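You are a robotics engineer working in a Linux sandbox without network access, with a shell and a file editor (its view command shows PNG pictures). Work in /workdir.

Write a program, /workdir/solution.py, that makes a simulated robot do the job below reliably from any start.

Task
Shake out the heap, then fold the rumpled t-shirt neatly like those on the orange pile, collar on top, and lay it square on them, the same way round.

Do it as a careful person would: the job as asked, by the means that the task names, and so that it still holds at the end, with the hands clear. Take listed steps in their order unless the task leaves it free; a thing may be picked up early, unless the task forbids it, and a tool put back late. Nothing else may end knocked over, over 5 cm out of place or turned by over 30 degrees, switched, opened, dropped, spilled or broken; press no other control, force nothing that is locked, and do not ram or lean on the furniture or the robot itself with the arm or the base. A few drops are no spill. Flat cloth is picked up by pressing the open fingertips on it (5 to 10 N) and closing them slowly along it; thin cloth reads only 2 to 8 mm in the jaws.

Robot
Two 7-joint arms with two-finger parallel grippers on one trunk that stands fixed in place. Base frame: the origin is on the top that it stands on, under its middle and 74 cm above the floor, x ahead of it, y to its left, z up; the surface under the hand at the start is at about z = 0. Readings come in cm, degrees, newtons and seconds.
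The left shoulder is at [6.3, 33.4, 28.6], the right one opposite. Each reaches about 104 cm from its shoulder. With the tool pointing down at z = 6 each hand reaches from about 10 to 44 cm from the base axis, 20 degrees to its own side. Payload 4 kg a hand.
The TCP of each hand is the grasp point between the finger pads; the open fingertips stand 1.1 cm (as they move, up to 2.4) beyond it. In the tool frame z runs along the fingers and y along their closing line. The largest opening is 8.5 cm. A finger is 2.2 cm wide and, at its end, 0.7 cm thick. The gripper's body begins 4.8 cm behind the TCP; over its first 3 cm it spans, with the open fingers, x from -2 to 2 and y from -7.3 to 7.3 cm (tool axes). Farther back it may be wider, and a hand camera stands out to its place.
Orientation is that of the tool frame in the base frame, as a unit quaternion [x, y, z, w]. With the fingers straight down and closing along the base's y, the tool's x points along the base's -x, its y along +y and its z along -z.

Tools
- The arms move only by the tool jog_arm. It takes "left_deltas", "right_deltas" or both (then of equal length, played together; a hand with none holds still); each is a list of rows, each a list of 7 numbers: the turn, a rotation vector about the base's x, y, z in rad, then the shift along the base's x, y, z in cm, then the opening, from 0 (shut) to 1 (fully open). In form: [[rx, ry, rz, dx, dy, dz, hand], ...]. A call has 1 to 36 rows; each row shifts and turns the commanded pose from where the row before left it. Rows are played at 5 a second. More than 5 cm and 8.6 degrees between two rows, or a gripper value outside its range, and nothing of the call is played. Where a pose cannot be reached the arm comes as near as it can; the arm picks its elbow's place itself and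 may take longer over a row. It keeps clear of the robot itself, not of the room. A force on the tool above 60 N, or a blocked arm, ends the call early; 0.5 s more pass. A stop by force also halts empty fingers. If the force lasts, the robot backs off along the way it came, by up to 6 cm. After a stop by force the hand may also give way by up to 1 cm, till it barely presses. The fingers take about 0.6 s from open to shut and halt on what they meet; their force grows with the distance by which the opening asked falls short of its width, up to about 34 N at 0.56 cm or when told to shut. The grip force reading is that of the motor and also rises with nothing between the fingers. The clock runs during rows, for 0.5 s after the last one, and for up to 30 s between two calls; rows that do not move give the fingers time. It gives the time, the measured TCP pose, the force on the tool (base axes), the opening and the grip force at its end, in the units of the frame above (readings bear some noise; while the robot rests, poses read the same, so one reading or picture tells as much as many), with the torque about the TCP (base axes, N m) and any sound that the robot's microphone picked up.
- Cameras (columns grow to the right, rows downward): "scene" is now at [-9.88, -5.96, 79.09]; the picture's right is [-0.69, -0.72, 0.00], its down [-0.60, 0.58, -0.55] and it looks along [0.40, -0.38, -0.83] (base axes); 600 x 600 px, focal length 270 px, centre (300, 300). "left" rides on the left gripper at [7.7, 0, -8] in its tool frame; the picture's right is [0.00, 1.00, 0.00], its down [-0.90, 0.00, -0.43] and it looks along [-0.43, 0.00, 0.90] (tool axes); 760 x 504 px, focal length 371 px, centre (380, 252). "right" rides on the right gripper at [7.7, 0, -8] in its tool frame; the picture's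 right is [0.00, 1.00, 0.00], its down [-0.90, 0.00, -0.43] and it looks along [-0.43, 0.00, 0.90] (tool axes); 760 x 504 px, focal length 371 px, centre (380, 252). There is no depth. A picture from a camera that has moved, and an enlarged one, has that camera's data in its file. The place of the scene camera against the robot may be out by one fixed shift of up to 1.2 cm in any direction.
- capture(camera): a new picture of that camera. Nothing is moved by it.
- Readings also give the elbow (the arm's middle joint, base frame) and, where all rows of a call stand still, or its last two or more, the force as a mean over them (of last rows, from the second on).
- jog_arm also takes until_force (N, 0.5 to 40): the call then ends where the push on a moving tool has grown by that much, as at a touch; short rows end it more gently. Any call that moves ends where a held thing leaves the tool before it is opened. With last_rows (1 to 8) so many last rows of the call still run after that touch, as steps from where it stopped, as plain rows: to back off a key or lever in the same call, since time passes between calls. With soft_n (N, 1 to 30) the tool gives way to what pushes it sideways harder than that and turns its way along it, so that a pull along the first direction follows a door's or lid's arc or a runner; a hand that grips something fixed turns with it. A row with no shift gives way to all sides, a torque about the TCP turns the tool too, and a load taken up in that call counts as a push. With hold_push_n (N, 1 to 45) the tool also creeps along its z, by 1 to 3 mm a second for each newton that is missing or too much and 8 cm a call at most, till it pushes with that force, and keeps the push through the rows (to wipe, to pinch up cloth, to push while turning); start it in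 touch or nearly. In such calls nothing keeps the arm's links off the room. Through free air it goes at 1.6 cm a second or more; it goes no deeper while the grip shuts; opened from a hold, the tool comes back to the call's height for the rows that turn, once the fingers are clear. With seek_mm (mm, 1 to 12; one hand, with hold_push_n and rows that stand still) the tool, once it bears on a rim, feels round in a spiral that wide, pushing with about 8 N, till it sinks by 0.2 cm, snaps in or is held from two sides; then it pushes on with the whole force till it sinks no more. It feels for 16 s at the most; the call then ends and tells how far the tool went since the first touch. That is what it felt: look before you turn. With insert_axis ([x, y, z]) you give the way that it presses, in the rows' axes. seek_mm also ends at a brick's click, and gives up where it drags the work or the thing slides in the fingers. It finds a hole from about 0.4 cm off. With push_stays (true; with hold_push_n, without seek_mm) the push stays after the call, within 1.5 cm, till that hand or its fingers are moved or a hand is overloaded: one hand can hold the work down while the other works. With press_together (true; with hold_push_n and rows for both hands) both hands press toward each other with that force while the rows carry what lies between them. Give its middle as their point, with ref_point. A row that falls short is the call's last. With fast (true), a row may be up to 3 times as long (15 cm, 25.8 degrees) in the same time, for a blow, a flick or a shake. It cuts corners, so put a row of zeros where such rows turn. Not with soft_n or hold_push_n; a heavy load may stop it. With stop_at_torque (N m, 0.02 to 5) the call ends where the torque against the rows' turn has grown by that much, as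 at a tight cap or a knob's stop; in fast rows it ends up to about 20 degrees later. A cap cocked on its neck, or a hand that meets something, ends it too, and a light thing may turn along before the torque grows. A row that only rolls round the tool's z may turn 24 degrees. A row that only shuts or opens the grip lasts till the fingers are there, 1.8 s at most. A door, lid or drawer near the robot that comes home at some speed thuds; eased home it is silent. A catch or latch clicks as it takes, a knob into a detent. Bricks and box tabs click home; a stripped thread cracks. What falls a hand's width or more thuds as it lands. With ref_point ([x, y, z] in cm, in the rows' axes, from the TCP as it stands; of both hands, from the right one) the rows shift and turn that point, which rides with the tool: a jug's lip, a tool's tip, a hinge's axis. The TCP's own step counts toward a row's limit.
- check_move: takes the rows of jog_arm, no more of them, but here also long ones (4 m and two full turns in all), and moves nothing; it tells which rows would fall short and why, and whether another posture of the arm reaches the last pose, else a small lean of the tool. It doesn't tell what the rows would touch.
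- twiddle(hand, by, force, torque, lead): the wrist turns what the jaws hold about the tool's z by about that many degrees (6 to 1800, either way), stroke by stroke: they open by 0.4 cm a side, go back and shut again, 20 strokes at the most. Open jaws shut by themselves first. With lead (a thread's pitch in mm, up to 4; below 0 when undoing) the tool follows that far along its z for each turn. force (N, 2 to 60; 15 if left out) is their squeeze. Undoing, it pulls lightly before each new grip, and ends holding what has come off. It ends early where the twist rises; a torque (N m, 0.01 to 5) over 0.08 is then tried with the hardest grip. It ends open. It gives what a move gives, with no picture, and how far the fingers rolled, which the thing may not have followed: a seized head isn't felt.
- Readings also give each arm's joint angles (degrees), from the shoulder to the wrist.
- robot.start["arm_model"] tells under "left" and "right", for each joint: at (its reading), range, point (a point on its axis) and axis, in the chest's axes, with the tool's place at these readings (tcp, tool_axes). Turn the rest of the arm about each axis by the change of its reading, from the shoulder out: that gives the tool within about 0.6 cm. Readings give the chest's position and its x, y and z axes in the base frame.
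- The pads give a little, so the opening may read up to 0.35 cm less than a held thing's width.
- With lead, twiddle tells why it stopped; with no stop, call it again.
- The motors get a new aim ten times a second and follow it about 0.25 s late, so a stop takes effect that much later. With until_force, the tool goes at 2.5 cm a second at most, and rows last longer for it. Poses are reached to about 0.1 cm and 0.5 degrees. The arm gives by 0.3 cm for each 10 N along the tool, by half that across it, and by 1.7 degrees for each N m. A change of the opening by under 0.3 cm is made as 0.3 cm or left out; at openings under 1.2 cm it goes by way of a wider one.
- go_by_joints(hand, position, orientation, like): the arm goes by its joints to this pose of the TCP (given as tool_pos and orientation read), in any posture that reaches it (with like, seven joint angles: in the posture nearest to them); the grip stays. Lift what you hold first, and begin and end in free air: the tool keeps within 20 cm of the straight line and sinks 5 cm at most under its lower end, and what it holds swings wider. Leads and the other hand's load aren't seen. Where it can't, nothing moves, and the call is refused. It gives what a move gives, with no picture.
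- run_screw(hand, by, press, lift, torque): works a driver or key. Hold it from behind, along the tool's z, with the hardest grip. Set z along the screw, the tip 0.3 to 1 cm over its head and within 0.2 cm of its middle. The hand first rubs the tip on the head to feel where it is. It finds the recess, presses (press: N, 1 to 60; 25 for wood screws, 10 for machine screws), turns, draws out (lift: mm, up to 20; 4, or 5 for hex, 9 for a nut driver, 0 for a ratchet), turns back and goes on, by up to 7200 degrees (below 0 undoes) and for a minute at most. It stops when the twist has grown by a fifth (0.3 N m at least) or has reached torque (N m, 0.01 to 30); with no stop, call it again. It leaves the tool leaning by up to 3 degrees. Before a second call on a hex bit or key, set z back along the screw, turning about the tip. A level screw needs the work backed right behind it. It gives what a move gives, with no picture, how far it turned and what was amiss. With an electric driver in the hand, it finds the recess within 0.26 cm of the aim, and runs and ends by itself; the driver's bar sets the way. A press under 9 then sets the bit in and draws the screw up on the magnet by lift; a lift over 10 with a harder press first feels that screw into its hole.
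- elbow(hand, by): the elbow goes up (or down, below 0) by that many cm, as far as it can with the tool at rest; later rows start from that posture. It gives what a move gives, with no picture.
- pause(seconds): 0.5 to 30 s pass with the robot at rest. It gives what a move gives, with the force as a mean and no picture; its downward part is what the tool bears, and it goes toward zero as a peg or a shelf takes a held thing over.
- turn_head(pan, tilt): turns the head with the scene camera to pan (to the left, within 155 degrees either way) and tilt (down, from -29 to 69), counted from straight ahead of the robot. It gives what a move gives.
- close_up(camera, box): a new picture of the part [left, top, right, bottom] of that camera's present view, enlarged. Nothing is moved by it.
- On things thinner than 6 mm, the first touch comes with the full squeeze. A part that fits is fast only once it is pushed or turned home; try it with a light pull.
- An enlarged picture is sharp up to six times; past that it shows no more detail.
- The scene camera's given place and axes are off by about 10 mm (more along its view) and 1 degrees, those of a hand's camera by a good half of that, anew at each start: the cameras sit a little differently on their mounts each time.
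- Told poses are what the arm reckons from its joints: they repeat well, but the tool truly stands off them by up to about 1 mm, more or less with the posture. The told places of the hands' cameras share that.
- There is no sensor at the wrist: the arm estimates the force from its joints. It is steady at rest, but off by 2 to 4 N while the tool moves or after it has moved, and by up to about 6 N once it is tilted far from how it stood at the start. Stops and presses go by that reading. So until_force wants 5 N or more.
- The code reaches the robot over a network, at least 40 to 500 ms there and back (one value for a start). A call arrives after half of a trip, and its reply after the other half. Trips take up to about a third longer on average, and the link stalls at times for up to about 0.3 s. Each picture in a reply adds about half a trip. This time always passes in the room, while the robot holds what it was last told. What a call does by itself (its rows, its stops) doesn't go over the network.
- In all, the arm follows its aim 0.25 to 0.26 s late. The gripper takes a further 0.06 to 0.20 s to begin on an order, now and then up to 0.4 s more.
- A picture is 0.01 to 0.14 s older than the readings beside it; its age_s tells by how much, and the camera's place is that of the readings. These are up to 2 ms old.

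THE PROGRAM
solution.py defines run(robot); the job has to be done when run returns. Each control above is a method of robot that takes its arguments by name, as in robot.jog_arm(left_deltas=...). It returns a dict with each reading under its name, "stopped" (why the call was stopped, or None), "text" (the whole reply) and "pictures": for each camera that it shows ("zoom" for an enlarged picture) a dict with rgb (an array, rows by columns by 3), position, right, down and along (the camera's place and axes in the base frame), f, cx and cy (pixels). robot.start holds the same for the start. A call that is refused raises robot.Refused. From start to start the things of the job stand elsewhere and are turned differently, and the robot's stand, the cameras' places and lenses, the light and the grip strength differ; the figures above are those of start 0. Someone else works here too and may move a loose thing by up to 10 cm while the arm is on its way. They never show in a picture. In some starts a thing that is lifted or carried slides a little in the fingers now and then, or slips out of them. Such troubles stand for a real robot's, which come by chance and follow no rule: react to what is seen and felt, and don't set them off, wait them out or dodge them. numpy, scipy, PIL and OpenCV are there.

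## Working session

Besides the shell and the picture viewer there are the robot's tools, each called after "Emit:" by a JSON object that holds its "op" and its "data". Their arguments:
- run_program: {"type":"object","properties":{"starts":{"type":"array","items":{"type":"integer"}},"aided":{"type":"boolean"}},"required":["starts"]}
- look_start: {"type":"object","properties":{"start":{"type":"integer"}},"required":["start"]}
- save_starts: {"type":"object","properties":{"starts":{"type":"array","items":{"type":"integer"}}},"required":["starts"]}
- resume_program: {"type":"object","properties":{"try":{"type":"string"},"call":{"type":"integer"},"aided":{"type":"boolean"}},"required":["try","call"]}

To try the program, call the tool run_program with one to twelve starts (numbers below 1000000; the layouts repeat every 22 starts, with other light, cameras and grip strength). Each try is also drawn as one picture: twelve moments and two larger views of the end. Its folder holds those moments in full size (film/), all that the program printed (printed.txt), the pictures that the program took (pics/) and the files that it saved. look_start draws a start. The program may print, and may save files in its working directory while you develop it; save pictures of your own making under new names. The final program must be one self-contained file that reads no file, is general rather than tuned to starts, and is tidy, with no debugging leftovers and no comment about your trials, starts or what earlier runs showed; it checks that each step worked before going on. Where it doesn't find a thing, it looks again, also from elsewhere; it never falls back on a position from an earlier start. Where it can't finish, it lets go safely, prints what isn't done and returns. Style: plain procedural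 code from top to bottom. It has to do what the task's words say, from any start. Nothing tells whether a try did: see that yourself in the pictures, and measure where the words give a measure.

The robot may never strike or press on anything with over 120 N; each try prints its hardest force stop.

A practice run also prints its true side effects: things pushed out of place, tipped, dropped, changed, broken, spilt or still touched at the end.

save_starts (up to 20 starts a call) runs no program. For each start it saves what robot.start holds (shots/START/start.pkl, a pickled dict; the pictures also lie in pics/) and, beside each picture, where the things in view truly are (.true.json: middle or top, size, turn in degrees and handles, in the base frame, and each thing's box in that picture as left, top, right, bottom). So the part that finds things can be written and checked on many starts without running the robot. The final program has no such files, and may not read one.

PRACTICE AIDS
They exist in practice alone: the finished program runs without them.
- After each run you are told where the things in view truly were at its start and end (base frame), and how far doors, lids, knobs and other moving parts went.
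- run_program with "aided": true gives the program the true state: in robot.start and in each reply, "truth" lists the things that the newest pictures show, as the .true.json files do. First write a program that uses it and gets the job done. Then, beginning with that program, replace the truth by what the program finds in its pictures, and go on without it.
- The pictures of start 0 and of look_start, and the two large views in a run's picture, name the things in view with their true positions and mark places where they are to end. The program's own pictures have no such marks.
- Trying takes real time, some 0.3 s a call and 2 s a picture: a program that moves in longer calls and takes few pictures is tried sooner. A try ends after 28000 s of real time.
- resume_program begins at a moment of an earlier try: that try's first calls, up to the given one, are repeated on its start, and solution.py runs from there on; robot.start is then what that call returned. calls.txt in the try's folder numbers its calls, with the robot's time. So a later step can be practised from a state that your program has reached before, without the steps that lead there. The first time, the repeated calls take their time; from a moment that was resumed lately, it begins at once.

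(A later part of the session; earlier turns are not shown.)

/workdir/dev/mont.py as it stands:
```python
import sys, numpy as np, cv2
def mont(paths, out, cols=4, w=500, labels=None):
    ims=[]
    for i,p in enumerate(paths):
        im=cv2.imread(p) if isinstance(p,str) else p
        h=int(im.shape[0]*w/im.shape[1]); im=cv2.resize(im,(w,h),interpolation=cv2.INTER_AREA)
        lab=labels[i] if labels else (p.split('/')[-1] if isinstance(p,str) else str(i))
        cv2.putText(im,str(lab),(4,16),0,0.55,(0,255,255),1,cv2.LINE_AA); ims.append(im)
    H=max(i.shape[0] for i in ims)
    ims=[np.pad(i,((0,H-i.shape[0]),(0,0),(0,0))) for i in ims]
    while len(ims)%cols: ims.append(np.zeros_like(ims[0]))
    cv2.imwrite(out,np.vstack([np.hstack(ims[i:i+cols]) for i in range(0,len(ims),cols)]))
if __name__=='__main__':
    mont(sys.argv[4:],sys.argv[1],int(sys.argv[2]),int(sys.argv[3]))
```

```bash
cd /workdir; cat src/80_opening.py src/85_folding.py dev/e4.py dev/devtools.py
```

```text
# ---------------------------------------------------------------- opening the heap out

def take_heap(heap):
    """Take the top of the heap in the hand that reaches it best, deeper each time that the fingers shut on nothing."""
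    hand = min(HANDS, key=lambda h: reach_cost(h, at([heap, heap], [5, 40])).sum() + 0.02 * length(heap - known.shoulder[h][:2]))
    path = plan_strokes({hand: at([heap] * 3, [0, 20, 40])}, 0, 90)[1][hand]
    pose = changed(path[0], opening=4.5)
    approach({hand: changed(path, 5 * UP)}, {hand: changed(pose, 9 * UP)})
    for z in (6.5, 3):
        play({hand: [changed(pose, z * UP), changed(pose, z * UP, 0)]})
        if holds(hand):
            return hand
    pinch({hand: path}, pose[3] + 90)
    return hand


def trail(hand, high, low, tail):
    """Lift the shirt high and shake it, then draw it down and along so that its lowest tip lies on the table."""
    run, now, other = high - low, fingertips(hand), OTHER[hand]
    own = np.array([[0, 0, high], [run / 2, 0, (high + low) / 2], [run, 0, low]])

    def reach(frames):
        points = {hand: placed(own, frames), other: placed([[run - tail, 0, 0]] * 3, frames)}
        return (pair_cost(*(points[h][:, 2:] for h in HANDS)) + reach_cost(hand, points[hand]).max(1)
                + 0.02 * length(frames[:, :2] - now[:2]))

    frame = best_frames([[-3, -5], [run + 4, -8], [run + 4, 8], [-3, 5]], reach)[0][1]
    own = placed(own, frame)
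    log('trail frame',frame)
    points = np.vstack([between([now, at(now + 0.3 * (own[0] - now), max(now[2], 0.6 * high)), own[0]], 2), own[1:]])
    path = plan_strokes({hand: np.vstack([now, points])}, slack=120)[1][hand]
    make_way(hand, path)
    follow({hand: path[1:2]})
    ready_elbows({hand: path[2:]})
    follow({hand: path[2:5]})
    shake([hand])
    follow({hand: path[5:]})
    return placed([[run - tail, 0]], frame)[0]


def take_corner(hand, view, blob, corner):
    """Pinch a corner of the patch of cloth."""
    points = view.xy[blob]
    outward = normed(corner - points[length(points - corner) < 5].mean(0))
    pinch(plan_strokes({hand: at([corner - INSET * outward] * 3, [0, 15, 30])}, angle(outward), 30)[1], angle(outward))


def take_tip(hand, expected):
    """Pinch the tip of the tail that trails from the other hand."""
    holder = fingertips(OTHER[hand])[:2]
    view = look_down(expected, 70, 0.5, [hand], 38)
    blob = shirt_view(view)
    points = view.xy[blob]
    tip = points[np.argmax(points @ normed(expected - holder))]
    dbg(view,'tip',blob,[tip,holder]); log('tip',tip)
    take_corner(hand, view, blob, tip)


def stretch():
    """Draw the hands apart until the cloth between them is taut, then ease it. Gives how far apart they are."""
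    out = normed(fingertips("left") - fingertips("right"))
    for _ in range(3):
        wider = {h: changed(known.pose[h], 4.5 * sign * out) for h, sign in SIGNS.items()}
        wider = {h: [pose] for h, pose in wider.items() if path_clearance({h: [pose] * 2}) > 0}
        if not wider or not follow(wider, until_force=6):
            break
    log('stretch',length(fingertips("left") - fingertips("right")))
    return length(fingertips("left") - fingertips("right")) - 1.5


def lay_down_points(rest, toward, drop, floor=0.0):
    """Where a hand hangs cloth of that drop, where the cloth touches, and the way down to near its resting place."""
    return np.array([at(rest + way * toward, floor + z) for way, z in
                     ((drop + 2.5, drop + 4), (drop + 2, drop - 1), (drop / 2 + 2, drop / 2 + 2.5), (1.5, 6))])


def plan_hanging(starts, ends, outward=None, slack=15, gather=6.0):
    """Plan to lift the cloth at the starts and bring it to the first of the ends, gathered a little, and on."""
    tops = np.array([ends[h][0] for h in HANDS])
    tops += np.outer([-0.5, 0.5], gather * normed(tops[0] - tops[1]))
    turn = wrap(angle(tops[0] - tops[1]) - angle(starts["left"] - starts["right"]))
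    if abs(wrap(angle(starts["left"] - starts["right"]) - 90) + turn) > 180:
        turn -= 360 * np.sign(turn)
    middle, half = (starts["left"] + starts["right"]) / 2, (starts["left"] - starts["right"]) / 2
    parts, rises = np.array([0, 0, 0.1, 0.4, 0.7, 1]), np.array([0, 0.15, 0.5, 0.8, 0.95, 1])
    middles = middle + np.c_[parts, parts, rises] * (tops.mean(0) - middle)
    widths = np.minimum(np.interp(parts, [0, 1], [length(half[:2]), length(tops[0] - tops[1]) / 2]), length(tops[0] - tops[1]) / 2)
    halves = at(widths[:, None] * unit(angle(half) + parts * turn), (1 - rises) * half[2])
    halves[0] = half
    points = {h: np.vstack([middles + sign * halves, ends[h]]) for h, sign in SIGNS.items()}
    return plan_strokes(points, outward, slack, np.r_[parts, np.ones(len(ends["left"]))] * turn)


def hang(paths):
    """Lift the shirt along the first part of the paths and stretch it. Gives the span and the rest, fitted to it."""
    follow({h: path[1:6] for h, path in paths.items()})
    ready_elbows({h: path[6:] for h, path in paths.items()})
    tips = {h: 2 * paths[h][6, :3] - hand_point(paths[h][6])[0] for h in HANDS}
    span, planned = stretch(), tips["left"] - tips["right"]
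    return span, {h: changed(paths[h][6:], sign * (span - length(planned)) / 2 * normed(planned)) for h, sign in SIGNS.items()}


def shake_and_lay(paths):
    follow({h: [changed(paths[h][0], -drop * UP) for drop in (0, 0, 11, 11, 0, 0, 11, 11, 0, 0)] for h in HANDS}, 14, fast=True)
    snap('hang')
    follow({h: path[1:] for h, path in paths.items()}, 4.0)
    release(HANDS)


def spread_places(span, drop):
    """Frames and hands' points for laying down whatever hangs between the hands, the best first."""
    options = []
    for side in (1, -1):
        rests = {h: np.array([sign * span / 2, 0]) for h, sign in SIGNS.items()}
        points = {h: np.vstack([lay_down_points(rests[h], np.array([0, side]), drop), at(rests[h], 1)]) for h in HANDS}
        lying = np.array([[-span / 2, 0], [span / 2, 0], [18, side * drop], [-18, side * drop]])

        def reach(frames):
            far = placed([[x, side * (drop - 3), 0] for x in (-15, 0, 15)], frames)
            return (pair_cost(*(placed(points[h], frames) for h in HANDS))
                    + 0.3 * np.minimum(*(reach_cost(h, far) for h in HANDS)).sum(1))

        options += [(cost, frame, side, {h: placed(points[h], frame) for h in HANDS})
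                    for cost, frame in best_frames(lying, reach, 2)]
    return sorted(options, key=lambda option: option[0])


def spread(places):
    """Shake the shirt out between the hands and lay it down. Gives the two held points and the side it lies to."""
    starts = {h: fingertips(h) for h in HANDS}
    for place in places:
        cost, paths = plan_hanging(starts, place[3], slack=90, gather=10)
        log('spread',place[:3],cost)
        if cost < 60:
            break
    span, paths = hang(paths)
    shake_and_lay(paths)
    return placed([[span / 2, 0], [-span / 2, 0]], place[1]), unit(place[1][2] + 90 * place[2])


# ---------------------------------------------------------------- folding
# The shirt is folded face down. Its second side to be folded lies toward side * x.

def arc(start, crease, heights=(0.55, 0.75, 0.55), land=1.2):
    """Points over which a held point goes to its mirror image beyond the nearest point of the crease."""
    start, crease = np.asarray(start, float), np.asarray(crease, float)
    rise = length(start - crease) * np.array(heights) + 2
    return at(crease + np.outer([0.65, 0, -0.65, -1], start - crease), np.r_[rise, land])


def first_fold_points(side):
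    """For the hem's corner and the sleeve: the points that lay the shirt down and fold that side over."""
    grips = SIDE_GRIPS * [-side, 1]
    toward = unit(angle(grips[1] - grips[0]) - 90 * side)
    drop = (OUTLINE @ toward).max() - grips[0] @ toward
    points = []
    for grip, heights in zip(grips, ((9, 6), (23, 16))):
        crease = np.array([-side * SIDE_FOLD, grip[1]])
        points.append(np.vstack([lay_down_points(grip, toward, drop)[:2], at([crease] * 2, heights), arc(grip, crease)[1:]]))
    points = np.array(points)
    return np.insert(points, 2, points[:, 1:3].mean(1), 1)


def second_fold_points(side, crease=SIDE_FOLD):
    return np.array([np.vstack([at(grip, 0), arc(grip, [side * crease, grip[1]], land=1.6)])
                     for grip in SIDE_GRIPS * [side, 1]])


def half_fold_points(xs=(0.0,)):
    return np.array([np.vstack([[x, INSET, 0], arc([x, INSET], [x, HALF_FOLD], land=2.2)]) for x in xs])


def plan_single(points, outward, slack=15, turns=(0.0,)):
    """(cost, paths, outward) for pinching at the first of the points with the hand that does it better."""
    options = []
    for hand in HANDS:
        cost, paths = min((plan_strokes({hand: points}, outward, slack, turn) for turn in turns), key=lambda plan: plan[0])
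        options.append((cost + resting_pose(OTHER[hand], paths[hand])[0], paths, outward))
    return min(options, key=lambda option: option[0])


def plan_pair(points, frame, outward, slack=15):
    """(cost, paths, outward) for pinching at the start of two lists of points, with the hands the better way round."""
    points = [placed(p, frame) for p in points]
    orders = sorted([points, points[::-1]], key=lambda pair: pair_cost(*pair))
    way = frame[2] + outward
    plans = [plan_strokes(dict(zip(HANDS, pair)), way, slack) for pair in orders
             if pair_cost(*pair) < pair_cost(*orders[0]) + 12]
    return (*min(plans, key=lambda plan: plan[0]), way)


def folding_place(side, hem_hand):
    """(cost, frame) of the best place to fold the shirt when that hand lays its hem down."""
    first, second, half = first_fold_points(side), second_fold_points(side), half_fold_points()[0]
    first = first if hem_hand == "left" else first[::-1]
    lying = np.array([[17.7, 0], [17.7, 28], [21, 27.6], [27, 36.3], [17.3, 43.8], [6, 47.2], [-10.5, 46], [-10.5, 0]]) * [side, 1]

    def reach(frames):
        a, b = (placed(p[::2], frames) for p in second)
        return (pair_cost(*(placed(p[[0, 2, 4, -1]], frames) for p in first)) + np.minimum(pair_cost(a, b), pair_cost(b, a))
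                + np.minimum(*(reach_cost(h, placed(half[::2], frames)).max(1) for h in HANDS)))

    options = []
    for rough, frame in best_frames(lying, reach, 4, 1.5):
        costs = [plan_strokes({h: placed(p[::-1], frame) for h, p in zip(HANDS, first)}, frame[2])[0],
                 plan_pair(second, frame, 90 - 90 * side)[0], plan_single(placed(half, frame), frame[2] - 90)[0]]
        log('   place',side,hem_hand,round(rough,1),frame,np.array(costs))
        options.append((rough + sum(costs), frame))
    return min(options, key=lambda option: option[0])


_pinch=pinch
def pinch(paths,outward,opening=PINCH_OPENING):
    try: _pinch(paths,outward,opening); log('PINCH ok',[known.reading[h+'_width'] for h in paths]); return
    except Failed as e:
        if 'slipped' not in str(e): raise
    bad=[h for h in paths if not holds(h)]; log('PINCH MISSED',bad); snap('missed',20)
    poses={h:opened(paths[h][0],outward,opening)[0] for h in bad}
    for h in bad: poses[h][:2]=paths[h][0,:2]+0.6*(poses[h][:2]-paths[h][0,:2])
    play({h:[changed(known.pose[h],2*UP,opening),changed(poses[h],2*UP),changed(poses[h],0.5*UP)] for h in bad})
    play({h:[changed(known.pose[h],opening=opening*w) for w in(1,1,1,1,.8,.6,.4,.2,0)] for h in bad},hold_push_n=8); check_holds(paths)
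OWN=np.array([[16.9,0.8],[26.2,36.0]])
def pair_frame(h,s,sign):
    """frame of the flat part in which own corners h,s lie at sign*x"""
    o=OWN*[sign,1]; th=angle(s-h)-angle(o[1]-o[0]); f=np.array([0,0,th]); f[:2]=(h+s)/2-placed([o.mean(0)],f)[0]; return f
def z_points(side,variant):
    if variant==1: return first_fold_points(side)
    grips=SIDE_GRIPS*[-side,1]; toward=unit(angle(grips[1]-grips[0])-90*side)
    return np.array([np.vstack([[at(g+w*toward,z) for w,z in((34,53),(34,34),(18,18),(1,3.5))],arc(g,[-side*SIDE_FOLD,g[1]])[1:]]) for g in grips])
DRAPE=np.array([[-7.45,2.5],[-7.45,42.5]])
def z_place(side,hh,variant):
    if variant==1: return folding_place(side,hh)
    first=z_points(side,variant); first=first if hh=='left' else first[::-1]
    pins=at(DRAPE*[side,1],0)[:,None]; pins=pins if hh=='left' else pins[::-1]
    lying=np.array([[14,0],[14,46],[-11,46],[-24,38],[-16,0]])*[side,1]
    reach=lambda fr: pair_cost(*(placed(p[[0,2,3,-1]],fr) for p in first))+pair_cost(*(placed(p,fr) for p in pins))
    o=[(c+plan_strokes({h:placed(p[::-1],f) for h,p in zip(HANDS,first)},f[2])[0],f) for c,f in best_frames(lying,reach,3,3.0)]
    return min(o,key=lambda x:x[0])
def do_z(part,sign,side,variant,go=True):
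    grips=placed(at(SIDE_GRIPS*[sign,1],0),part); out=part[2]+(0 if sign>0 else 180); opts=[]
    for hh in HANDS:
        c,frame=z_place(side,hh,variant); order=(hh,OTHER[hh])
        c2,paths=plan_hanging(dict(zip(order,grips)),{h:placed(p,frame) for h,p in zip(order,z_points(side,variant))},out,15,4)
        log('  z option',side,hh,round(c),round(c2),frame); opts.append((c+c2,frame,paths,out))
    return min(opts,key=lambda o:o[0])
def run_z(o):
    pinch(o[2],o[3]); span,paths=hang(o[2]); shake_and_lay(paths); return o[1]
def look(frame,name,y=23,z=0.5,size=76,lines=()):
    v=watch(placed([[0,y]],frame)[0],size,z); b=shirt_view(v); dbg(v,name,b,lines=[placed(l,frame) for l in lines]); save_state(); return v,b
def boxed(v,b,frame,y0):
    """frame refitted to the patch's box, with the box's low y edge at y0; and its size"""
    f,s,fill=box_of(v,b); f[2]=frame[2]+wrap((f[2]-frame[2])*4)/4; p=within(v.xy[b],f); lo,hi=np.percentile(p,0.3,axis=0),np.percentile(p,99.7,axis=0)
    f[:2]=placed([[(lo[0]+hi[0])/2,lo[1]-y0]],f)[0]; log('boxed',f,hi-lo,round(fill,2)); return f,hi-lo
def stroke(plan,name):
    log(name,round(plan[0]),list(plan[1])); pinch(plan[1],plan[2]); follow({h:p[1:3] for h,p in plan[1].items()},3.0); snap(name,28)
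    follow({h:p[3:] for h,p in plan[1].items()},3.0); release(list(plan[1]))
def pile_points(xs,drop):
    e=-known.pile_size[0]/2+1.2; t=known.pile_top
    return [placed(np.array([[e+w,x,t+z] for w,z in((drop+1.5,drop+3),(drop+1,drop),(0.55*drop+1,0.6*drop),(3,5),(0,1.8))]),known.pile) for x in xs]
def transfer_one(start,outward,collar,drop,opening):
    """collar: heading toward which the collar side faces once it hangs"""
    end=pile_points([0],drop)[0]; t=wrap(known.pile[2]-collar); top=end[0,2]
    pts=np.vstack([at(start,0),at(start,8),at(start,top),(at(start,top)+end[0])/2,end]); part=np.r_[0,0,0,0.5,np.ones(len(end))]; way=outward
    c,paths,_=plan_single(pts,way,0,[part*tt for tt in(t,t-360*np.sign(t))]); log('transfer',round(c),list(paths),t)
    pinch(paths,way,opening); follow({h:p[1:3] for h,p in paths.items()},3.5); snap('lifted',22); follow({h:p[3:5] for h,p in paths.items()},3.5); snap('over',22)
    follow({h:p[5:] for h,p in paths.items()},2.5); snap('down',22); release(list(paths))
def transfer_two(frame,y,drop):
    st=placed([[-9,y,0],[9,y,0]],frame); end=pile_points([9,-9],drop); way=frame[2]-90
    c,paths=min((plan_hanging(dict(zip(o,st)),dict(zip(o,end)),way,0,0) for o in(HANDS,HANDS[::-1])),key=lambda p:p[0]); log('transfer2',round(c))
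    if c>90: return transfer_one(placed([[0,y]],frame)[0],frame[2]-90,frame[2]+90,23,3.5)
    pinch(paths,way); follow({h:p[1:7] for h,p in paths.items()},3.5); snap('over',22); follow({h:p[7:] for h,p in paths.items()},2.5); snap('down',22); release(HANDS)
def drape(frame,side):
    st=placed(at(DRAPE*[side,1],0),frame); way=frame[2]+(180 if side>0 else 0)
    pts=[np.array([[side*x,y,z] for x,z in((5.5,41),(5,35),(-11.5,21),(-10,18.5),(-1,11.5),(9.7,1.8))]) for y in DRAPE[:,1]]
    order=HANDS if pair_cost(st[:1],st[1:])<pair_cost(st[1:],st[:1]) else HANDS[::-1]; P=dict(zip(order,pts))
    mid=np.array([[[x,23,0]] for x in(-9,9)])
    def reach(fr):
        a,b=(placed(p,fr) for p in mid); return pair_cost(*(placed(P[h][[0,2,5]],fr) for h in HANDS))+np.minimum(pair_cost(a,b),pair_cost(b,a))
    opts=[(*plan_hanging(dict(zip(order,st)),{h:placed(P[h],f) for h in HANDS},way,15,0),c,f) for c,f in best_frames([[-12,0],[12,0],[12,47],[-12,47]],reach,3,5)]
    c,paths,c0,f=min(opts,key=lambda o:o[0]+o[2]); log('drape',round(c),round(c0),f)
    pinch(paths,way); follow({h:p[1:7] for h,p in paths.items()},4.0); follow({h:[known.pose[h]]*3 for h in HANDS}); snap('drapehang')
    follow({h:p[7:9] for h,p in paths.items()},2.5); snap('drapemid'); follow({h:p[9:] for h,p in paths.items()},2.5); release(HANDS)
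    return f
STRIP=[[-10.75,0],[10.75,0],[10.75,47],[-10.75,47]]
def fold_rest(frame,side,variant):
    v,b=look(frame,'z',lines=[OUTLINE,STRIP])
    if variant==1:
        i,j=(0,3) if side>0 else (1,2); f=pair_frame(own(i)[:2],own(j)[:2],side); log('true frame',f,'planned',frame,'off',within(f[:2],frame)); frame=f
        stroke(plan_pair(second_fold_points(side),frame,0 if side>0 else 180),'second')
        v,b=look(frame,'strip',z=0.8,size=64,lines=[STRIP]); frame,s=boxed(v,b,frame,0)
        two=plan_pair(half_fold_points((-7.6,7.6)),frame,-90); log('two-hand half',two[0])
        stroke(two if two[0]<40 and start_no()%2 else plan_single(placed(half_fold_points()[0],frame),frame[2]-90),'half')
        v,b=look(frame,'package',y=35,z=1.5,size=50,lines=[STRIP]); frame,s=boxed(v,b,frame,0)
        transfer_one(placed([[0,INSET]],frame)[0],frame[2]-90,frame[2]-90,s[1]-2,4.5)
    else:
        frame=drape(frame,side)
        v,b=look(frame,'strip',z=0.8,size=64,lines=[STRIP]); frame,s=boxed(v,b,frame,0); y=s[1]-24.6
        if variant==2: transfer_two(frame,y+1.7,23)
        else: transfer_one(placed([[0,y+1.7]],frame)[0],frame[2]-90,frame[2]+90,23,3.5)
    v=watch(known.pile[:2],50,known.pile_top+1.5); dbg(v,'end'); v=look_down(known.pile[:2],44,known.pile_top+1.5); dbg(v,'endclose',lines=[placed(np.array([[1,1],[1,-1],[-1,-1],[-1,1]])*known.pile_size/2,known.pile)])
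VARIANT={5:1,20:1,1:1,13:1,17:1,7:2,8:2,2:2,0:2,4:3,6:3,3:3}
@guarded
def run(robot):
    begin(Logged(robot)); variant=VARIANT[start_no()]
    shots=survey(); log('room',known.room,'mount',known.mount)
    map_reach()
    heap,close=find_pile_and_heap([p for _,p in shots]); log('pile',known.pile,known.pile_size,known.pile_top,'heap',heap); dbg(close,'pile')
    known.pile_size=np.array([24.4,21.5]); places=spread_places(53,35)
    dbg(watch(known.pile[:2],50,known.pile_top),'pilescene')
    hand=take_heap(heap)
    tip=trail(hand,42,8,28)
    take_tip(OTHER[hand],tip); release([hand]); hand=OTHER[hand]
    for attempt in range(3):
        try:
            tip=trail(hand,60,26,31)
            take_tip(OTHER[hand],tip)
            ends,toward=spread(places)
        except Failed as e:
            log('FAILED',e); release(HANDS); ends=np.array([[30,10],[30,-10.]]); toward=np.zeros(2)
        v=watch(ends.mean(0)+16*toward,84,0.5); b=shirt_view(v); DEV.shirt['ends']=(ends,toward); dbg(v,'spread',b,ends); save_state()
        rim=v.xy[b&~(cv2.erode(b.astype(np.uint8),disc(0.25))>0)]; C=np.array([own(i)[:2] for i in range(4)])
        free=[length(rim-c).min()<2.5 and np.sort(length(C-c))[1]>5 for c in C]; opts=[]
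        for i,j,side in((0,3,-1),(1,2,1)):
            log('pair',i,j,free[i],free[j],length(C[i]-C[j]))
            if free[i] and free[j] and length(C[i]-C[j])>33:
                sign=-int(np.sign((v.xy[b].mean(0)-C[i])@unit(angle(C[j]-C[i])-90)))
                opts.append((do_z(pair_frame(C[i],C[j],sign),sign,side,variant),side))
        if opts and min(o[0][0] for o in opts)<260:
            o,side=min(opts,key=lambda o:o[0][0]); frame=run_z(o); return fold_rest(frame,side,variant)
        k,hand=min(((k,h) for k in range(4) for h in HANDS),key=lambda kh:reach_cost(kh[1],at(C[kh[0]],0)[None])[0]+20*(not free[kh[0]])+3*(kh[0]<2))
        take_corner(hand,v,b,rim[length(rim-C[k]).argmin()])
# practice-only wrapper: logs calls and the true state
import time as _time, pickle as _pickle, os as _os, traceback as _tb
np.set_printoptions(precision=1,suppress=True,linewidth=220)
DEV=SimpleNamespace(f=open('log.txt','a'),t0=_time.time(),n=0,shirt=None,truth=None,k=0)
def log(*a): print(*a,file=DEV.f,flush=True)
def _note(r):
    if r.get('truth'):
        DEV.truth=r['truth']
        for t in r['truth']:
            if 'club' in t['name']: DEV.shirt=t
def own(i): return np.array(DEV.shirt['own_corners'][i])
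def save_state():
    d={k:v for k,v in vars(known).items() if k not in('robot',)}
    _pickle.dump(d,open(f'state_{DEV.n}.pkl','wb')); log('## state saved at call',DEV.n)
def load_state(robot,path):
    vars(known).update(_pickle.load(open(path,'rb'))); known.robot=robot; DEV.n=int(path.split('_')[-1][:-4])
def keep(name,img):
    DEV.k+=1; cv2.imwrite(f'dbg_{DEV.n:03d}_{name}.png',np.ascontiguousarray(img[...,::-1]) if img.ndim==3 else img)
class Logged:
    def __init__(s,r): s.r=r; s.start=r.start; s.Refused=r.Refused; _note(r.start)
    def __getattr__(s,name):
        def f(**k):
            t=_time.time(); r=getattr(s.r,name)(**k); _note(r); DEV.n+=1
            if 'left_tool_pos' in r:
                with open('calls.pkl','ab') as fh: _pickle.dump((name,k,{a:b for a,b in r.items() if a not in('pictures','truth')}),fh)
            if 'left_tool_pos' in r:
                extra=[l[:230] for l in r['text'].split('\n') if not l.startswith(('left_','right_','chest','head','time','left joints','right joints','stop'))]
                rows=len(k.get('left_deltas',k.get('right_deltas',[])))
                o=' '.join(f"{h[0].upper()}{np.array(r[h+'_tool_pos'])} y{known.pose[h][3]:.0f} l{known.pose[h][4]:.0f},{known.pose[h][5]:.0f} w{r[h+'_width']} F{np.array(r[h+'_force'])}" for h in HANDS if h+'_deltas' in k or not rows)
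                log(f"[{DEV.n} {name}{rows} t={r['time']} wall={_time.time()-t:.0f}/{_time.time()-DEV.t0:.0f}]",o,r['stopped'] or '',extra or '')
                for h in HANDS:
                    e=length(arm_shape(h,known.pose[h])[0][0][-4]-r[h+'_elbow'])
                    if e>10 and h+'_deltas' in k: log('      ELBOW',h,'off by',round(e),r[h+'_joint angles'])
                if DEV.shirt and DEV.shirt!=getattr(DEV,'last',None): DEV.last=t=DEV.shirt; log('      own',t['own_corners'],'neck',t['neck'],'open',t['lies_open'],'top',t['top_z'])
            else: log(f'[{DEV.n} {name} {k if name!="check_move" else r["text"]}]')
            return r
        return f
def dbg(view,name,blob=None,pts=(),lines=()):
    im=view.rgb.copy(); im[~view.seen]//=2; labels=[]
    px=lambda p: tuple(np.round((np.asarray(p)[:2]-view.xy[0,0])/PIXEL).astype(int).tolist())
    if blob is not None: cv2.drawContours(im,cv2.findContours(blob.astype(np.uint8),cv2.RETR_EXTERNAL,cv2.CHAIN_APPROX_NONE)[0],-1,(255,255,0),1)
    for l in lines: cv2.polylines(im,[np.array([px(p) for p in l])],True,(0,255,0),1)
    for p in pts: cv2.circle(im,px(p),2,(0,255,0),-1)
    if DEV.shirt:
        for i,c in enumerate(DEV.shirt['own_corners']+[DEV.shirt['neck']]): cv2.circle(im,px(c),2,(0,0,255),-1); labels.append(('0123N'[i],px(c)))
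    im=np.ascontiguousarray(np.rot90(im[::-1],1)); n=len(im)
    for t,(u,v) in labels: cv2.putText(im,t,(n-1-v,n-1-u),0,0.4,(0,255,255),1)
    keep(name,im)
    _pickle.dump((dict(view.pic),view.xy[len(view.xy)//2,len(view.xy)//2],len(view.xy)*PIXEL,view.z,DEV.shirt,{k:getattr(known,k,None) for k in('room','pile','pile_size','pile_top','pose','shoulder')}),open(f'view_{DEV.n:03d}_{name}.pkl','wb'))
def snap(name,r=38):
    m=np.mean([fingertips(h) for h in HANDS if not known.pose[h][6]],0); m[2]=max(m[2]-18,m[2]/2)
    keep(name,take_picture('scene',m+r*np.array([known.scene['right'],-known.scene['right']]))['rgb'])
def start_no(): return int(_os.getcwd().split('start')[-1].split('_')[0])
def guarded(f):
    def g(robot):
        try: f(robot)
        except Exception: log(_tb.format_exc()); print(_tb.format_exc()[-300:])
    return g
```

```bash
cd /workdir; mkdir -p view; python3 dev/mont.py view/m0.png 4 450 runs/011_start0/dbg_046_spread.png runs/011_start0/dbg_055_hang.png runs/011_start0/dbg_059_z.png runs/011_start0/dbg_065_drapehang.png runs/011_start0/dbg_067_drapemid.png runs/011_start0/dbg_071_strip.png runs/011_start0/dbg_077_lifted.png runs/011_start0/dbg_079_over.png runs/011_start0/dbg_081_down.png runs/011_start0/dbg_084_end.png runs/011_start0/dbg_086_endclose.png runs/011_start1/dbg_064_z.png
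```

```text
(no output)
```

View /workdir/view/m0.png

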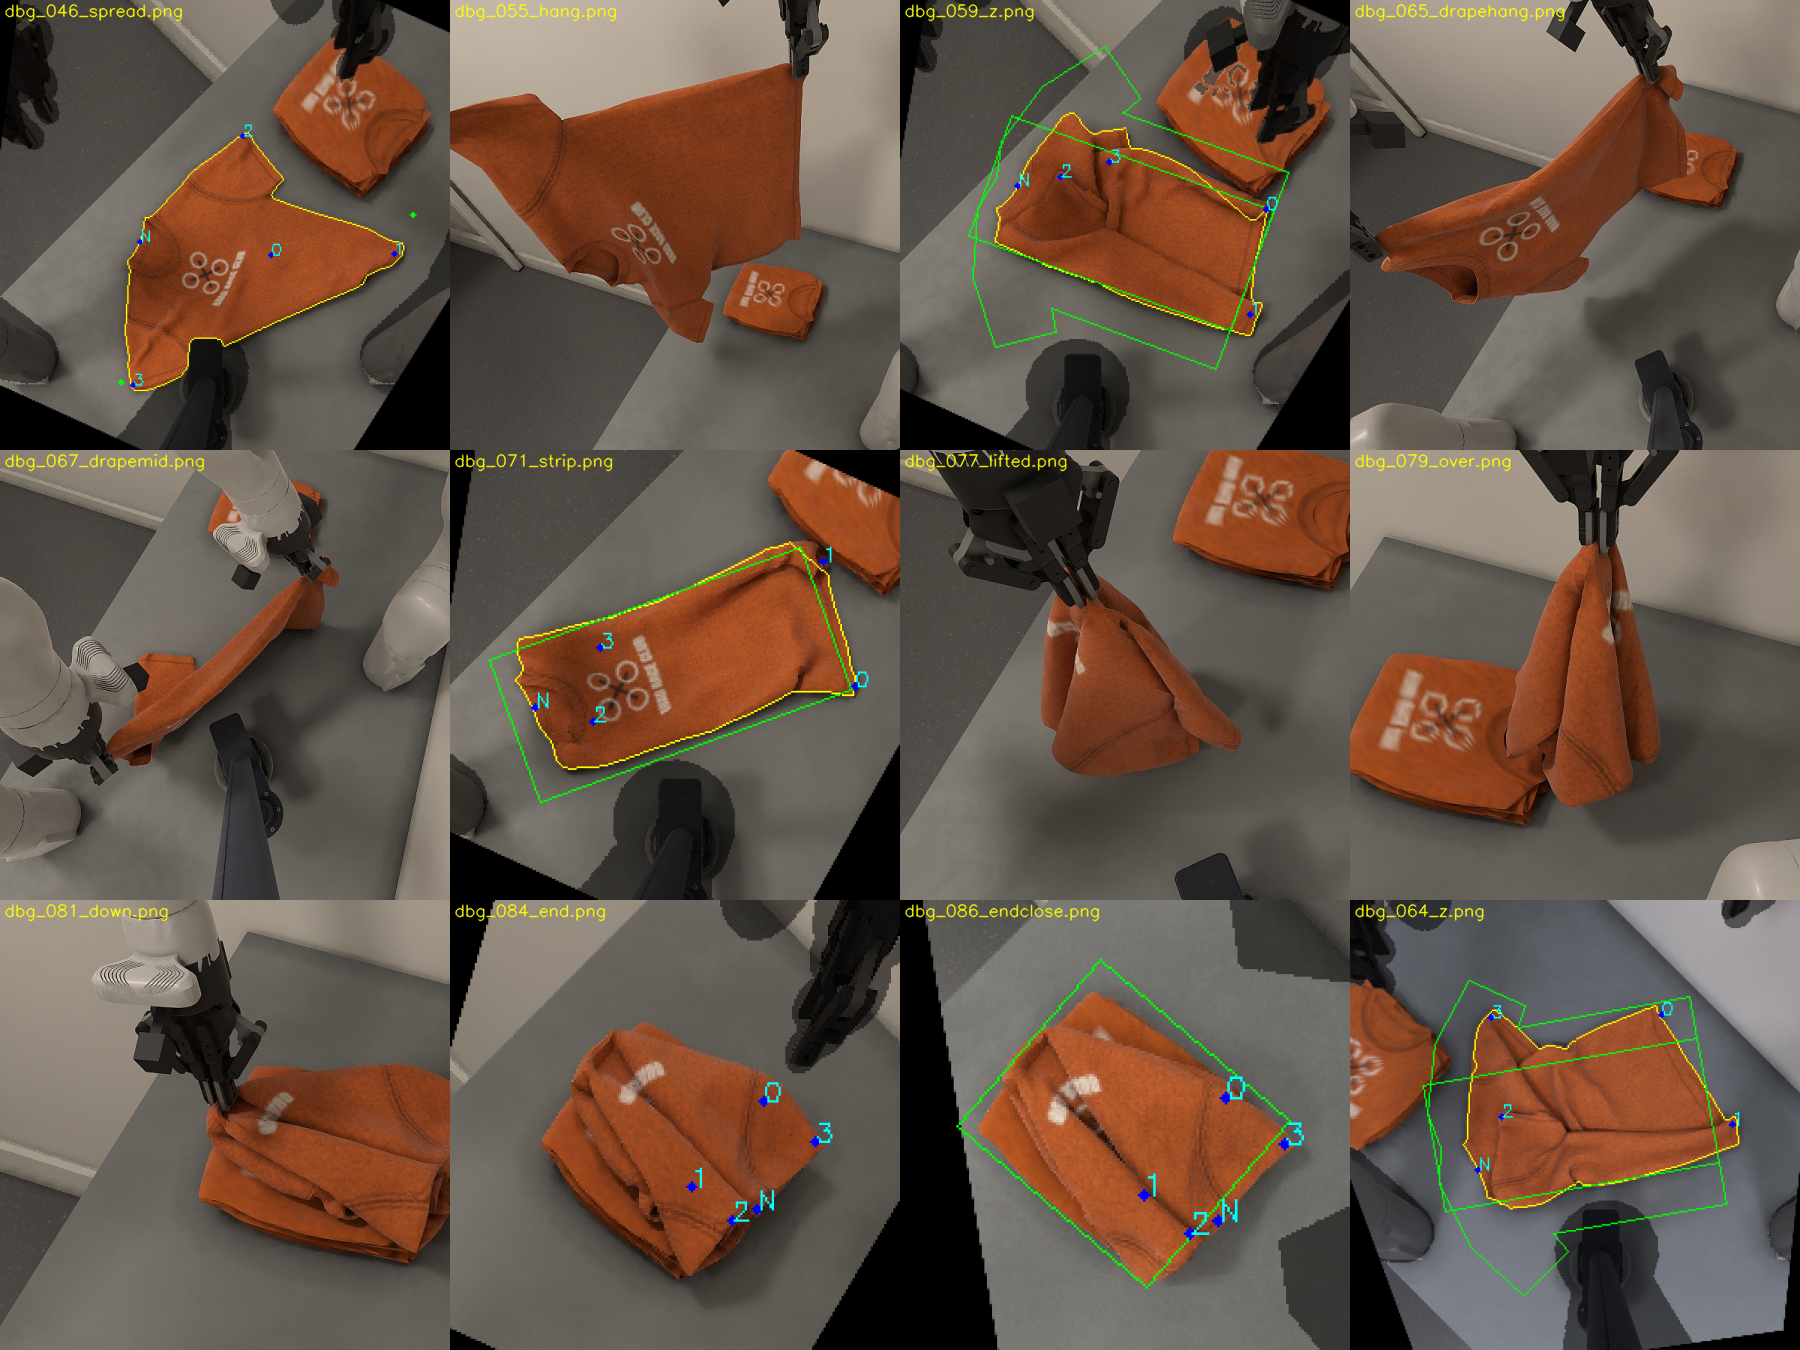

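```bash
cd /workdir; cat dev/layouts.py dev/offline.py dev/t_map.py dev/t_place.py dev/fakebot.py dev/t_dry.py; python3 dev/layouts.py | head -40; ls view | head -80
```

```text
import json,numpy as np,pickle,sys
sys.path.insert(0,'/workdir/dev')
ROOM={0:(225,30.2,84.2),1:(315,47.8,70.2),2:(315,44.8,79.8),3:(315,45.8,70.2),4:(0,50.2,78),5:(315,46.8,80.8),6:(315,45,79.2),7:(315,41.2,80.2),8:(225,30.5,84),9:(315,42.8,79.8),10:(315,44.8,77.2),11:(0,50.2,78.8),12:(315,45.8,70.2),13:(315,44.8,79.8),14:(225,30.2,84.2),15:(315,44.2,78.8),16:(315,44.8,79.8),17:(315,45.2,75.2),18:(225,30,84.2),19:(315,45.2,79.8),20:(315,45,80.2),21:(315,45.2,79.2)}
PILE={}
for i in range(22):
    for c in('scene','left','right'):
        for t in json.load(open(f'/workdir/shots/{i}/pics/000_{c}.true.json'))['things']:
            if 'folded' in t['name'] and t['centre'][2]>2: PILE[i]=(*t['centre'][:2],t['yaw']+90)
PILE.setdefault(4,(0,60,-12)); PILE.setdefault(11,(-1,63,0))
import sys,glob,time,pickle; sys.path.insert(0,'/workdir/dev')
from layouts import ROOM,PILE
exec(''.join(open(f).read() for f in sorted(glob.glob('/workdir/src/*.py'))))
np.set_printoptions(precision=1,suppress=True,linewidth=200)
def fake(i):
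    s=pickle.load(open(f'/workdir/shots/{i}/start.pkl','rb')); begin(SimpleNamespace(start=s)); known.room=np.array(ROOM[i%22],float); return s
exec(open('/workdir/dev/offline.py').read())
import json
from mont import mont
HALF=np.array([[17.7,0],[17.6,29.6],[21,27.6],[27,36.3],[17.3,43.8],[6,47.2],[0,45.8]])
OUT=np.vstack([HALF,HALF[-2::-1]*[-1,1]])
def setup(i):
    fake(i); known.pile=np.array(PILE[i%22],float); known.pile_size=np.array([25,22.]); known.pile_top=4.1
    if i%22==4: known.pile=np.array([0.1,54.8,-22])
    if i%22==11: known.pile=np.array([-1.6,62,0.])
    import os
    f=f'/tmp/reach{i}.pkl'
    if os.path.exists(f): known.reach=pickle.load(open(f,'rb'))
    else: map_reach(); pickle.dump(known.reach,open(f,'wb'))
def canvas():
    X,Y=np.meshgrid(np.arange(90,-20,-0.25),np.arange(80,-80,-0.25),indexing='ij'); xy=np.stack([X,Y],-1)
    im=np.zeros(xy.shape[:2]+(3,),np.uint8); r=table_room(xy)
    im[r>0]=60
    for h,c in(('left',0),('right',1)): im[...,c]+=((r>0)&(reach_cost(h,at(xy,0))<4)).astype(np.uint8)*70
    im[pile_distance(xy)<0]=(0,100,255)
    return im
def px(p): p=np.asarray(p)[...,:2]; return np.stack([(80-p[...,1])*4,(90-p[...,0])*4],-1).round().astype(np.int32)
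def draw(im,P,c=(255,255,255),closed=True): cv2.polylines(im,[px(P)],closed,c,2)
if __name__=='__main__':
    ims=[]
    for i in (0,8,1,2,3,5,7,17,4,11,13,20):
        setup(i); im=canvas(); draw(im,placed([[0,0],[12,0]],known.pile),(0,0,0))
        heap=[t['centre'] for t in json.load(open(f'/workdir/shots/{i}/pics/000_scene.true.json'))['things'] if 'club' in t['name']][0]
        cv2.circle(im,tuple(px(heap).tolist()),36,(0,100,255),1)
        for c,f in best_frames(OUT-[0,23],{},count=3): draw(im,placed(OUT-[0,23],f),(255,255,255)); print(i,round(c,1),f,table_room(placed(covered(OUT-[0,23]),f)).min().round(1))
        ims.append(im)
    mont(ims,'/tmp/m.png',4,420,(0,8,1,2,3,5,7,17,4,11,13,20))
__name__='x'; exec(open('/workdir/dev/t_map.py').read())
def log(*a): LOG.append(a)
ims=[];labs=[]
for i in map(int,sys.argv[2:]):
    setup(i); im=canvas(); t=time.time()
    for side in(1,-1):
        for hh in HANDS:
            LOG=[]; c,f=folding_place(side,hh); b=[l for l in LOG if l[4] is f or (l[4]==f).all()][0]
            print(i,side,hh,round(c),float(b[3]),b[4],b[5],[round(l[3]+l[5].sum()) for l in LOG])
            if c<120: draw(im,placed(np.array([[17.7, 0], [17.7, 28], [27, 36.3], [17.3, 43.8], [6, 47.2], [-11, 46], [-11, 0]]) * [side, 1],f),(255,255*(side>0),255*(hh=='left')))
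    print(round(time.time()-t),flush=True); ims.append(im); labs.append(i)
mont(ims,sys.argv[1],4,420,labs)
# kinematic stand-in for catching plain bugs before a real try (exec'd after solution.py)
import pickle
class Bot:
    Refused=RuntimeError
    def __init__(s,i):
        s.start=pickle.load(open(f'/workdir/shots/{i}/start.pkl','rb')); s.r={k:v for k,v in s.start.items() if k!='pictures'}; s.low=(9,None); s.resets=0
    def jog_arm(s,**k):
        r=s.r=dict(s.r); r['stopped']='force' if 'until_force' in k else None; r['text']=''
        n=len(k.get('left_deltas',k.get('right_deltas',[]))); assert 0<n<=36
        for i in range(n):
            P={}
            for h in HANDS:
                if h+'_deltas' in k:
                    row=k[h+'_deltas'][i]; lim=3 if k.get('fast') else 1
                    assert np.linalg.norm(row[3:6])<=5*lim and np.degrees(np.linalg.norm(row[:3]))<=8.6*lim,row
                    r[h+'_tool_pos']=list(np.add(r[h+'_tool_pos'],row[3:6])); r[h+'_orientation']=list((Rotation.from_rotvec(row[:3])*Rotation.from_quat(r[h+'_orientation'])).as_quat()); r[h+'_width']=max(row[6]*8.5,0.25)
                P[h]=poses_of(r[h+'_tool_pos'],Rotation.from_quat(r[h+'_orientation']),r[h+'_width'])[0]
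                j=np.array([r[h+'_joint angles']])
                for _ in range(3): j=stepped(h,j,P[h])
                r[h+'_joint angles']=list(j[0])
            for h in HANDS:
                c=clearance(h,P[h],arm_shape(OTHER[h],P[OTHER[h]],np.array(r[OTHER[h]+'_joint angles']))[0],np.array(r[h+'_joint angles']))[0]
                if c<s.low[0] and h+'_deltas' in k: s.low=(round(c,1),h,P[h].round(),np.round(r[h+'_joint angles']))
        r['time']=round(r['time']+0.5+0.2*n,1)
        return r
    def go_by_joints(s,hand,position,orientation,like):
        s.r=dict(s.r); s.r[hand+'_joint angles']=like; s.r['time']+=2; s.resets+=1; return s.r
    def elbow(s,hand,by):
        s.r=dict(s.r); j=np.array([s.r[hand+'_joint angles']]); s.r['time']+=1.5; s.resets+=1
        for _ in range(12):
            j[0,2]-=np.sign(j[0,2])*min(max(abs(j[0,2])-20,0),6); j=stepped(hand,j,known.pose[hand],np.arange(7)!=2)
        s.r[hand+'_joint angles']=list(j[0]); return s.r
_safe=safe_rows
def safe_rows(rows):
    try: return _safe(rows)
    except Failed:
        for h in rows:
            room,j=foreseen_room(h,joints_now(h),rows); nom=clearance(h,rows[h],other_shape(h,rows))
            print('   FAIL',h,'room',room[0][:9],'nominal',nom[:9]); print('        pose',rows[h][0],'->',rows[h][-1],'j',j[0,0],j[min(4,len(j)-1),0],'other j',joints_now(OTHER[h]),known.pose[OTHER[h]])
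            k=min(3,len(j)-1); print('        alone',clearance(h,rows[h][k],None,j[k]),'joint room',arm_shape(h,rows[h][k],j[k])[1])
        raise
_travel=travel
def travel(goals):
    try: return _travel(goals)
    except Failed as e:
        if 'no clear' in str(e):
            print('   NOWAY',{h:(known.pose[h],goals.get(h),joints_now(h)) for h in HANDS},'first,last',[path_clearance({h: [end[h]] * 2 for h in goals}).round(1) for end in (known.pose, goals)],len(list(clear_ways(goals))))
        raise
import os,sys; sys.path.insert(0,'/workdir/dev')
exec(open('/workdir/solution.py').read().replace("open('log.txt','a')","open('/dev/null','a')")); exec(open('/workdir/dev/fakebot.py').read())
from layouts import *
import json,time
def log(*a):
    if not str(a[0]).startswith(('[','  ','stretch','trail','boxed','true','two-','half','second')): print('   ',*a)
def low():
    if b.low[0]<0.5: print('      low',*b.low)
    b.low=(9,None)
def snap(*a): pass
def dbg(*a,**k): pass
def save_state(): pass
def start_no(): return i
def take_tip(hand,expected):
    travel({hand:viewing_pose(hand,at(expected,0),38,{})}); way=angle(expected-fingertips(OTHER[hand])[:2])
    pinch(plan_strokes({hand: at([expected] * 3, [0, 15, 30])}, way, 30)[1],way)
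def watch(middle,size,z): stand_back(at(middle,z),0.4*size)
def look_down(*a): pass
def look(frame,name,y=23,z=0.5,size=76,lines=()):
    watch(placed([[0,y]],frame)[0],size,z); low(); global FR; FR=frame; return None,None
def boxed(v,b,frame,y0):
    boxed.n+=1
    if variant==1 and boxed.n==2: return np.r_[placed([[0,22.3]],frame)[0],frame[2]],[21,24.5]
    return frame,[21,47]
def own(k): return placed(OWN*[side,1],FR)[k//2]
for i in map(int,sys.argv[1:]):
    b=Bot(i); begin(b); known.room=np.array(ROOM[i%22],float); known.pile=np.array(PILE[i],float); known.pile_size=np.array([24.4,21.5]); known.pile_top=4.1; known.scene=b.start['pictures']['scene']
    known.scene={k:np.array(v) for k,v in known.scene.items()}; boxed.n=0
    if i==4: known.pile=np.array([0.1,54.8,-22])
    if abs(wrap(known.pile[2]-known.room[0]))>90: known.pile[2]+=180
    map_reach(); variant=VARIANT[i]
    heap=[np.array(t['centre'][:2]) for t in json.load(open(f'/workdir/shots/{i}/pics/000_scene.true.json'))['things'] if 'club' in t['name']][0]
    print(i,'variant',variant); t=time.time()
    try:
        travel({h:viewing_pose(h,at([35,15*SIGNS[h]],0),42,{}) for h in HANDS[:1]}); places=spread_places(53,35)
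        hand=take_heap(heap); tip=trail(hand,42,8,28); take_tip(OTHER[hand],tip); release([hand]); hand=OTHER[hand]
        tip=trail(hand,60,26,31); take_tip(OTHER[hand],tip)
        ends,toward=spread(places); watch(ends.mean(0)+16*toward,84,0.5); low()
        part=np.r_[ends.mean(0)+35*toward,angle(toward)+90]; face=1 if i%2 else -1
        o,side=min(((do_z(part,sign,sign*face,variant),sign*face) for sign in(1,-1)),key=lambda o:o[0][0]); print('    z',round(o[0]),side,o[1])
        fold_rest(run_z(o),side,variant); low()
    except Exception: print('    EXC',_tb.format_exc().strip().split('\n')[-1],[f.name for f in _tb.extract_tb(sys.exc_info()[2])])
    print('    cpu',round(time.time()-t,1),'sim',b.r['time'],'resets',b.resets,flush=True)
a.png
b.png
m0.png
```

```bash
cd /workdir; tail -32 runs/011_start1/log.txt | cut -c1-330; echo; grep -n "transfer" runs/011_start0/log.txt; cat runs/011_start0/printed.txt | head -30
```

```text
second 8 ['left', 'right']
[65 jog_arm6 t=156.5 wall=2/1672] L[41.4 21.4 10.4] y-74 l-3,10 w3.51 F[-1.8  0.7  0.6] R[ 41.7 -12.8  10.4] y106 l3,-10 w3.51 F[-0.9  1.6 -0.2]  
[66 jog_arm2 t=157.7 wall=4/1676] L[41.4 21.5  3.1] y-74 l-3,10 w3.51 F[-0.8  0.1  0.7] R[ 41.8 -12.8   3.1] y106 l3,-10 w3.51 F[-0.3  0.1  0.1]  
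      own [[42.8, -10.1, 0.2], [24.3, -22.1, 1.1], [25.7, 16.9, 1.2], [42.3, 18.4, 0.1]] neck [16.6, 20.8, 0.2] open 0.59 top 4.1
[67 jog_arm14 t=161.3 wall=27/1703] L[39.9 21.3  2.5] y-74 l-3,10 w0.0 F[0.9 1.  9.3] R[ 40.4 -13.3   2.6] y106 l3,-10 w0.0 F[2.8 2.  5.5]  
      own [[42.8, -10.1, 0.2], [24.3, -22.1, 1.1], [25.7, 16.9, 1.2], [42.4, 18.4, 0.1]] neck [16.6, 20.8, 0.2] open 0.59 top 4.1
PINCH MISSED ['left', 'right']
[68 close_up {'camera': 'scene', 'box': [251, 221, 381, 351]}]
[69 jog_arm3 t=162.8 wall=11/1717] L[40.5 21.3  2.6] y-74 l-3,10 w3.49 F[-0.5  0.2 -0.5] R[ 40.8 -13.2   2.7] y106 l3,-10 w3.49 F[-0.1  0.1  1. ]  
      own [[42.8, -10.1, 0.2], [24.3, -22.1, 1.1], [25.7, 16.9, 1.2], [42.4, 18.4, 0.1]] neck [16.6, 20.8, 0.2] open 0.59 top 4.1
[70 jog_arm9 t=165.5 wall=21/1738] L[40.3 21.2  2.6] y-74 l-3,9 w0.0 F[-3.3 -1.   6.5] R[ 40.8 -13.2   2.7] y106 l2,-10 w0.0 F[-1.6  0.4  7.2]  
      own [[43.5, -9.7, 0.2], [24.7, -22.0, 1.1], [25.7, 17.2, 1.2], [43.1, 17.8, 0.1]] neck [16.6, 20.8, 0.2] open 0.6 top 4.1
Traceback (most recent call last):
  File "solution.py", line 1259, in g
    try: f(robot)
         ~^^^^^^^
  File "solution.py", line 1379, in run
    o,side=min(opts,key=lambda o:o[0][0]); frame=run_z(o); return fold_rest(frame,side,variant)
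                                                                  ~~~~~~~~~^^^^^^^^^^^^^^^^^^^^
  File "solution.py", line 1339, in fold_rest
    stroke(plan_pair(second_fold_points(side),frame,0 if side>0 else 180),'second')
    ~~~~~~^^^^^^^^^^^^^^^^^^^^^^^^^^^^^^^^^^^^^^^^^^^^^^^^^^^^^^^^^^^^^^^^^^^^^^^^^
  File "solution.py", line 1305, in stroke
    log(name,round(plan[0]),list(plan[1])); pinch(plan[1],plan[2]); follow({h:p[1:3] for h,p in plan[1].items()},3.0); snap(name,28)
                                            ~~~~~^^^^^^^^^^^^^^^^^
  File "solution.py", line 1271, in pinch
    play({h:[changed(known.pose[h],opening=opening*w) for w in(1,1,1,1,.8,.6,.4,.2,0)] for h in bad},hold_push_n=8); check_holds(paths)
                                                                                                                     ~~~~~~~~~~~^^^^^^^
  File "solution.py", line 926, in check_holds
    raise Failed("the shirt slipped from the fingers")
<run_path>.Failed: the shirt slipped from the fingers


141:transfer2 282
142:transfer 3 ['right'] 123.23420524597168
```

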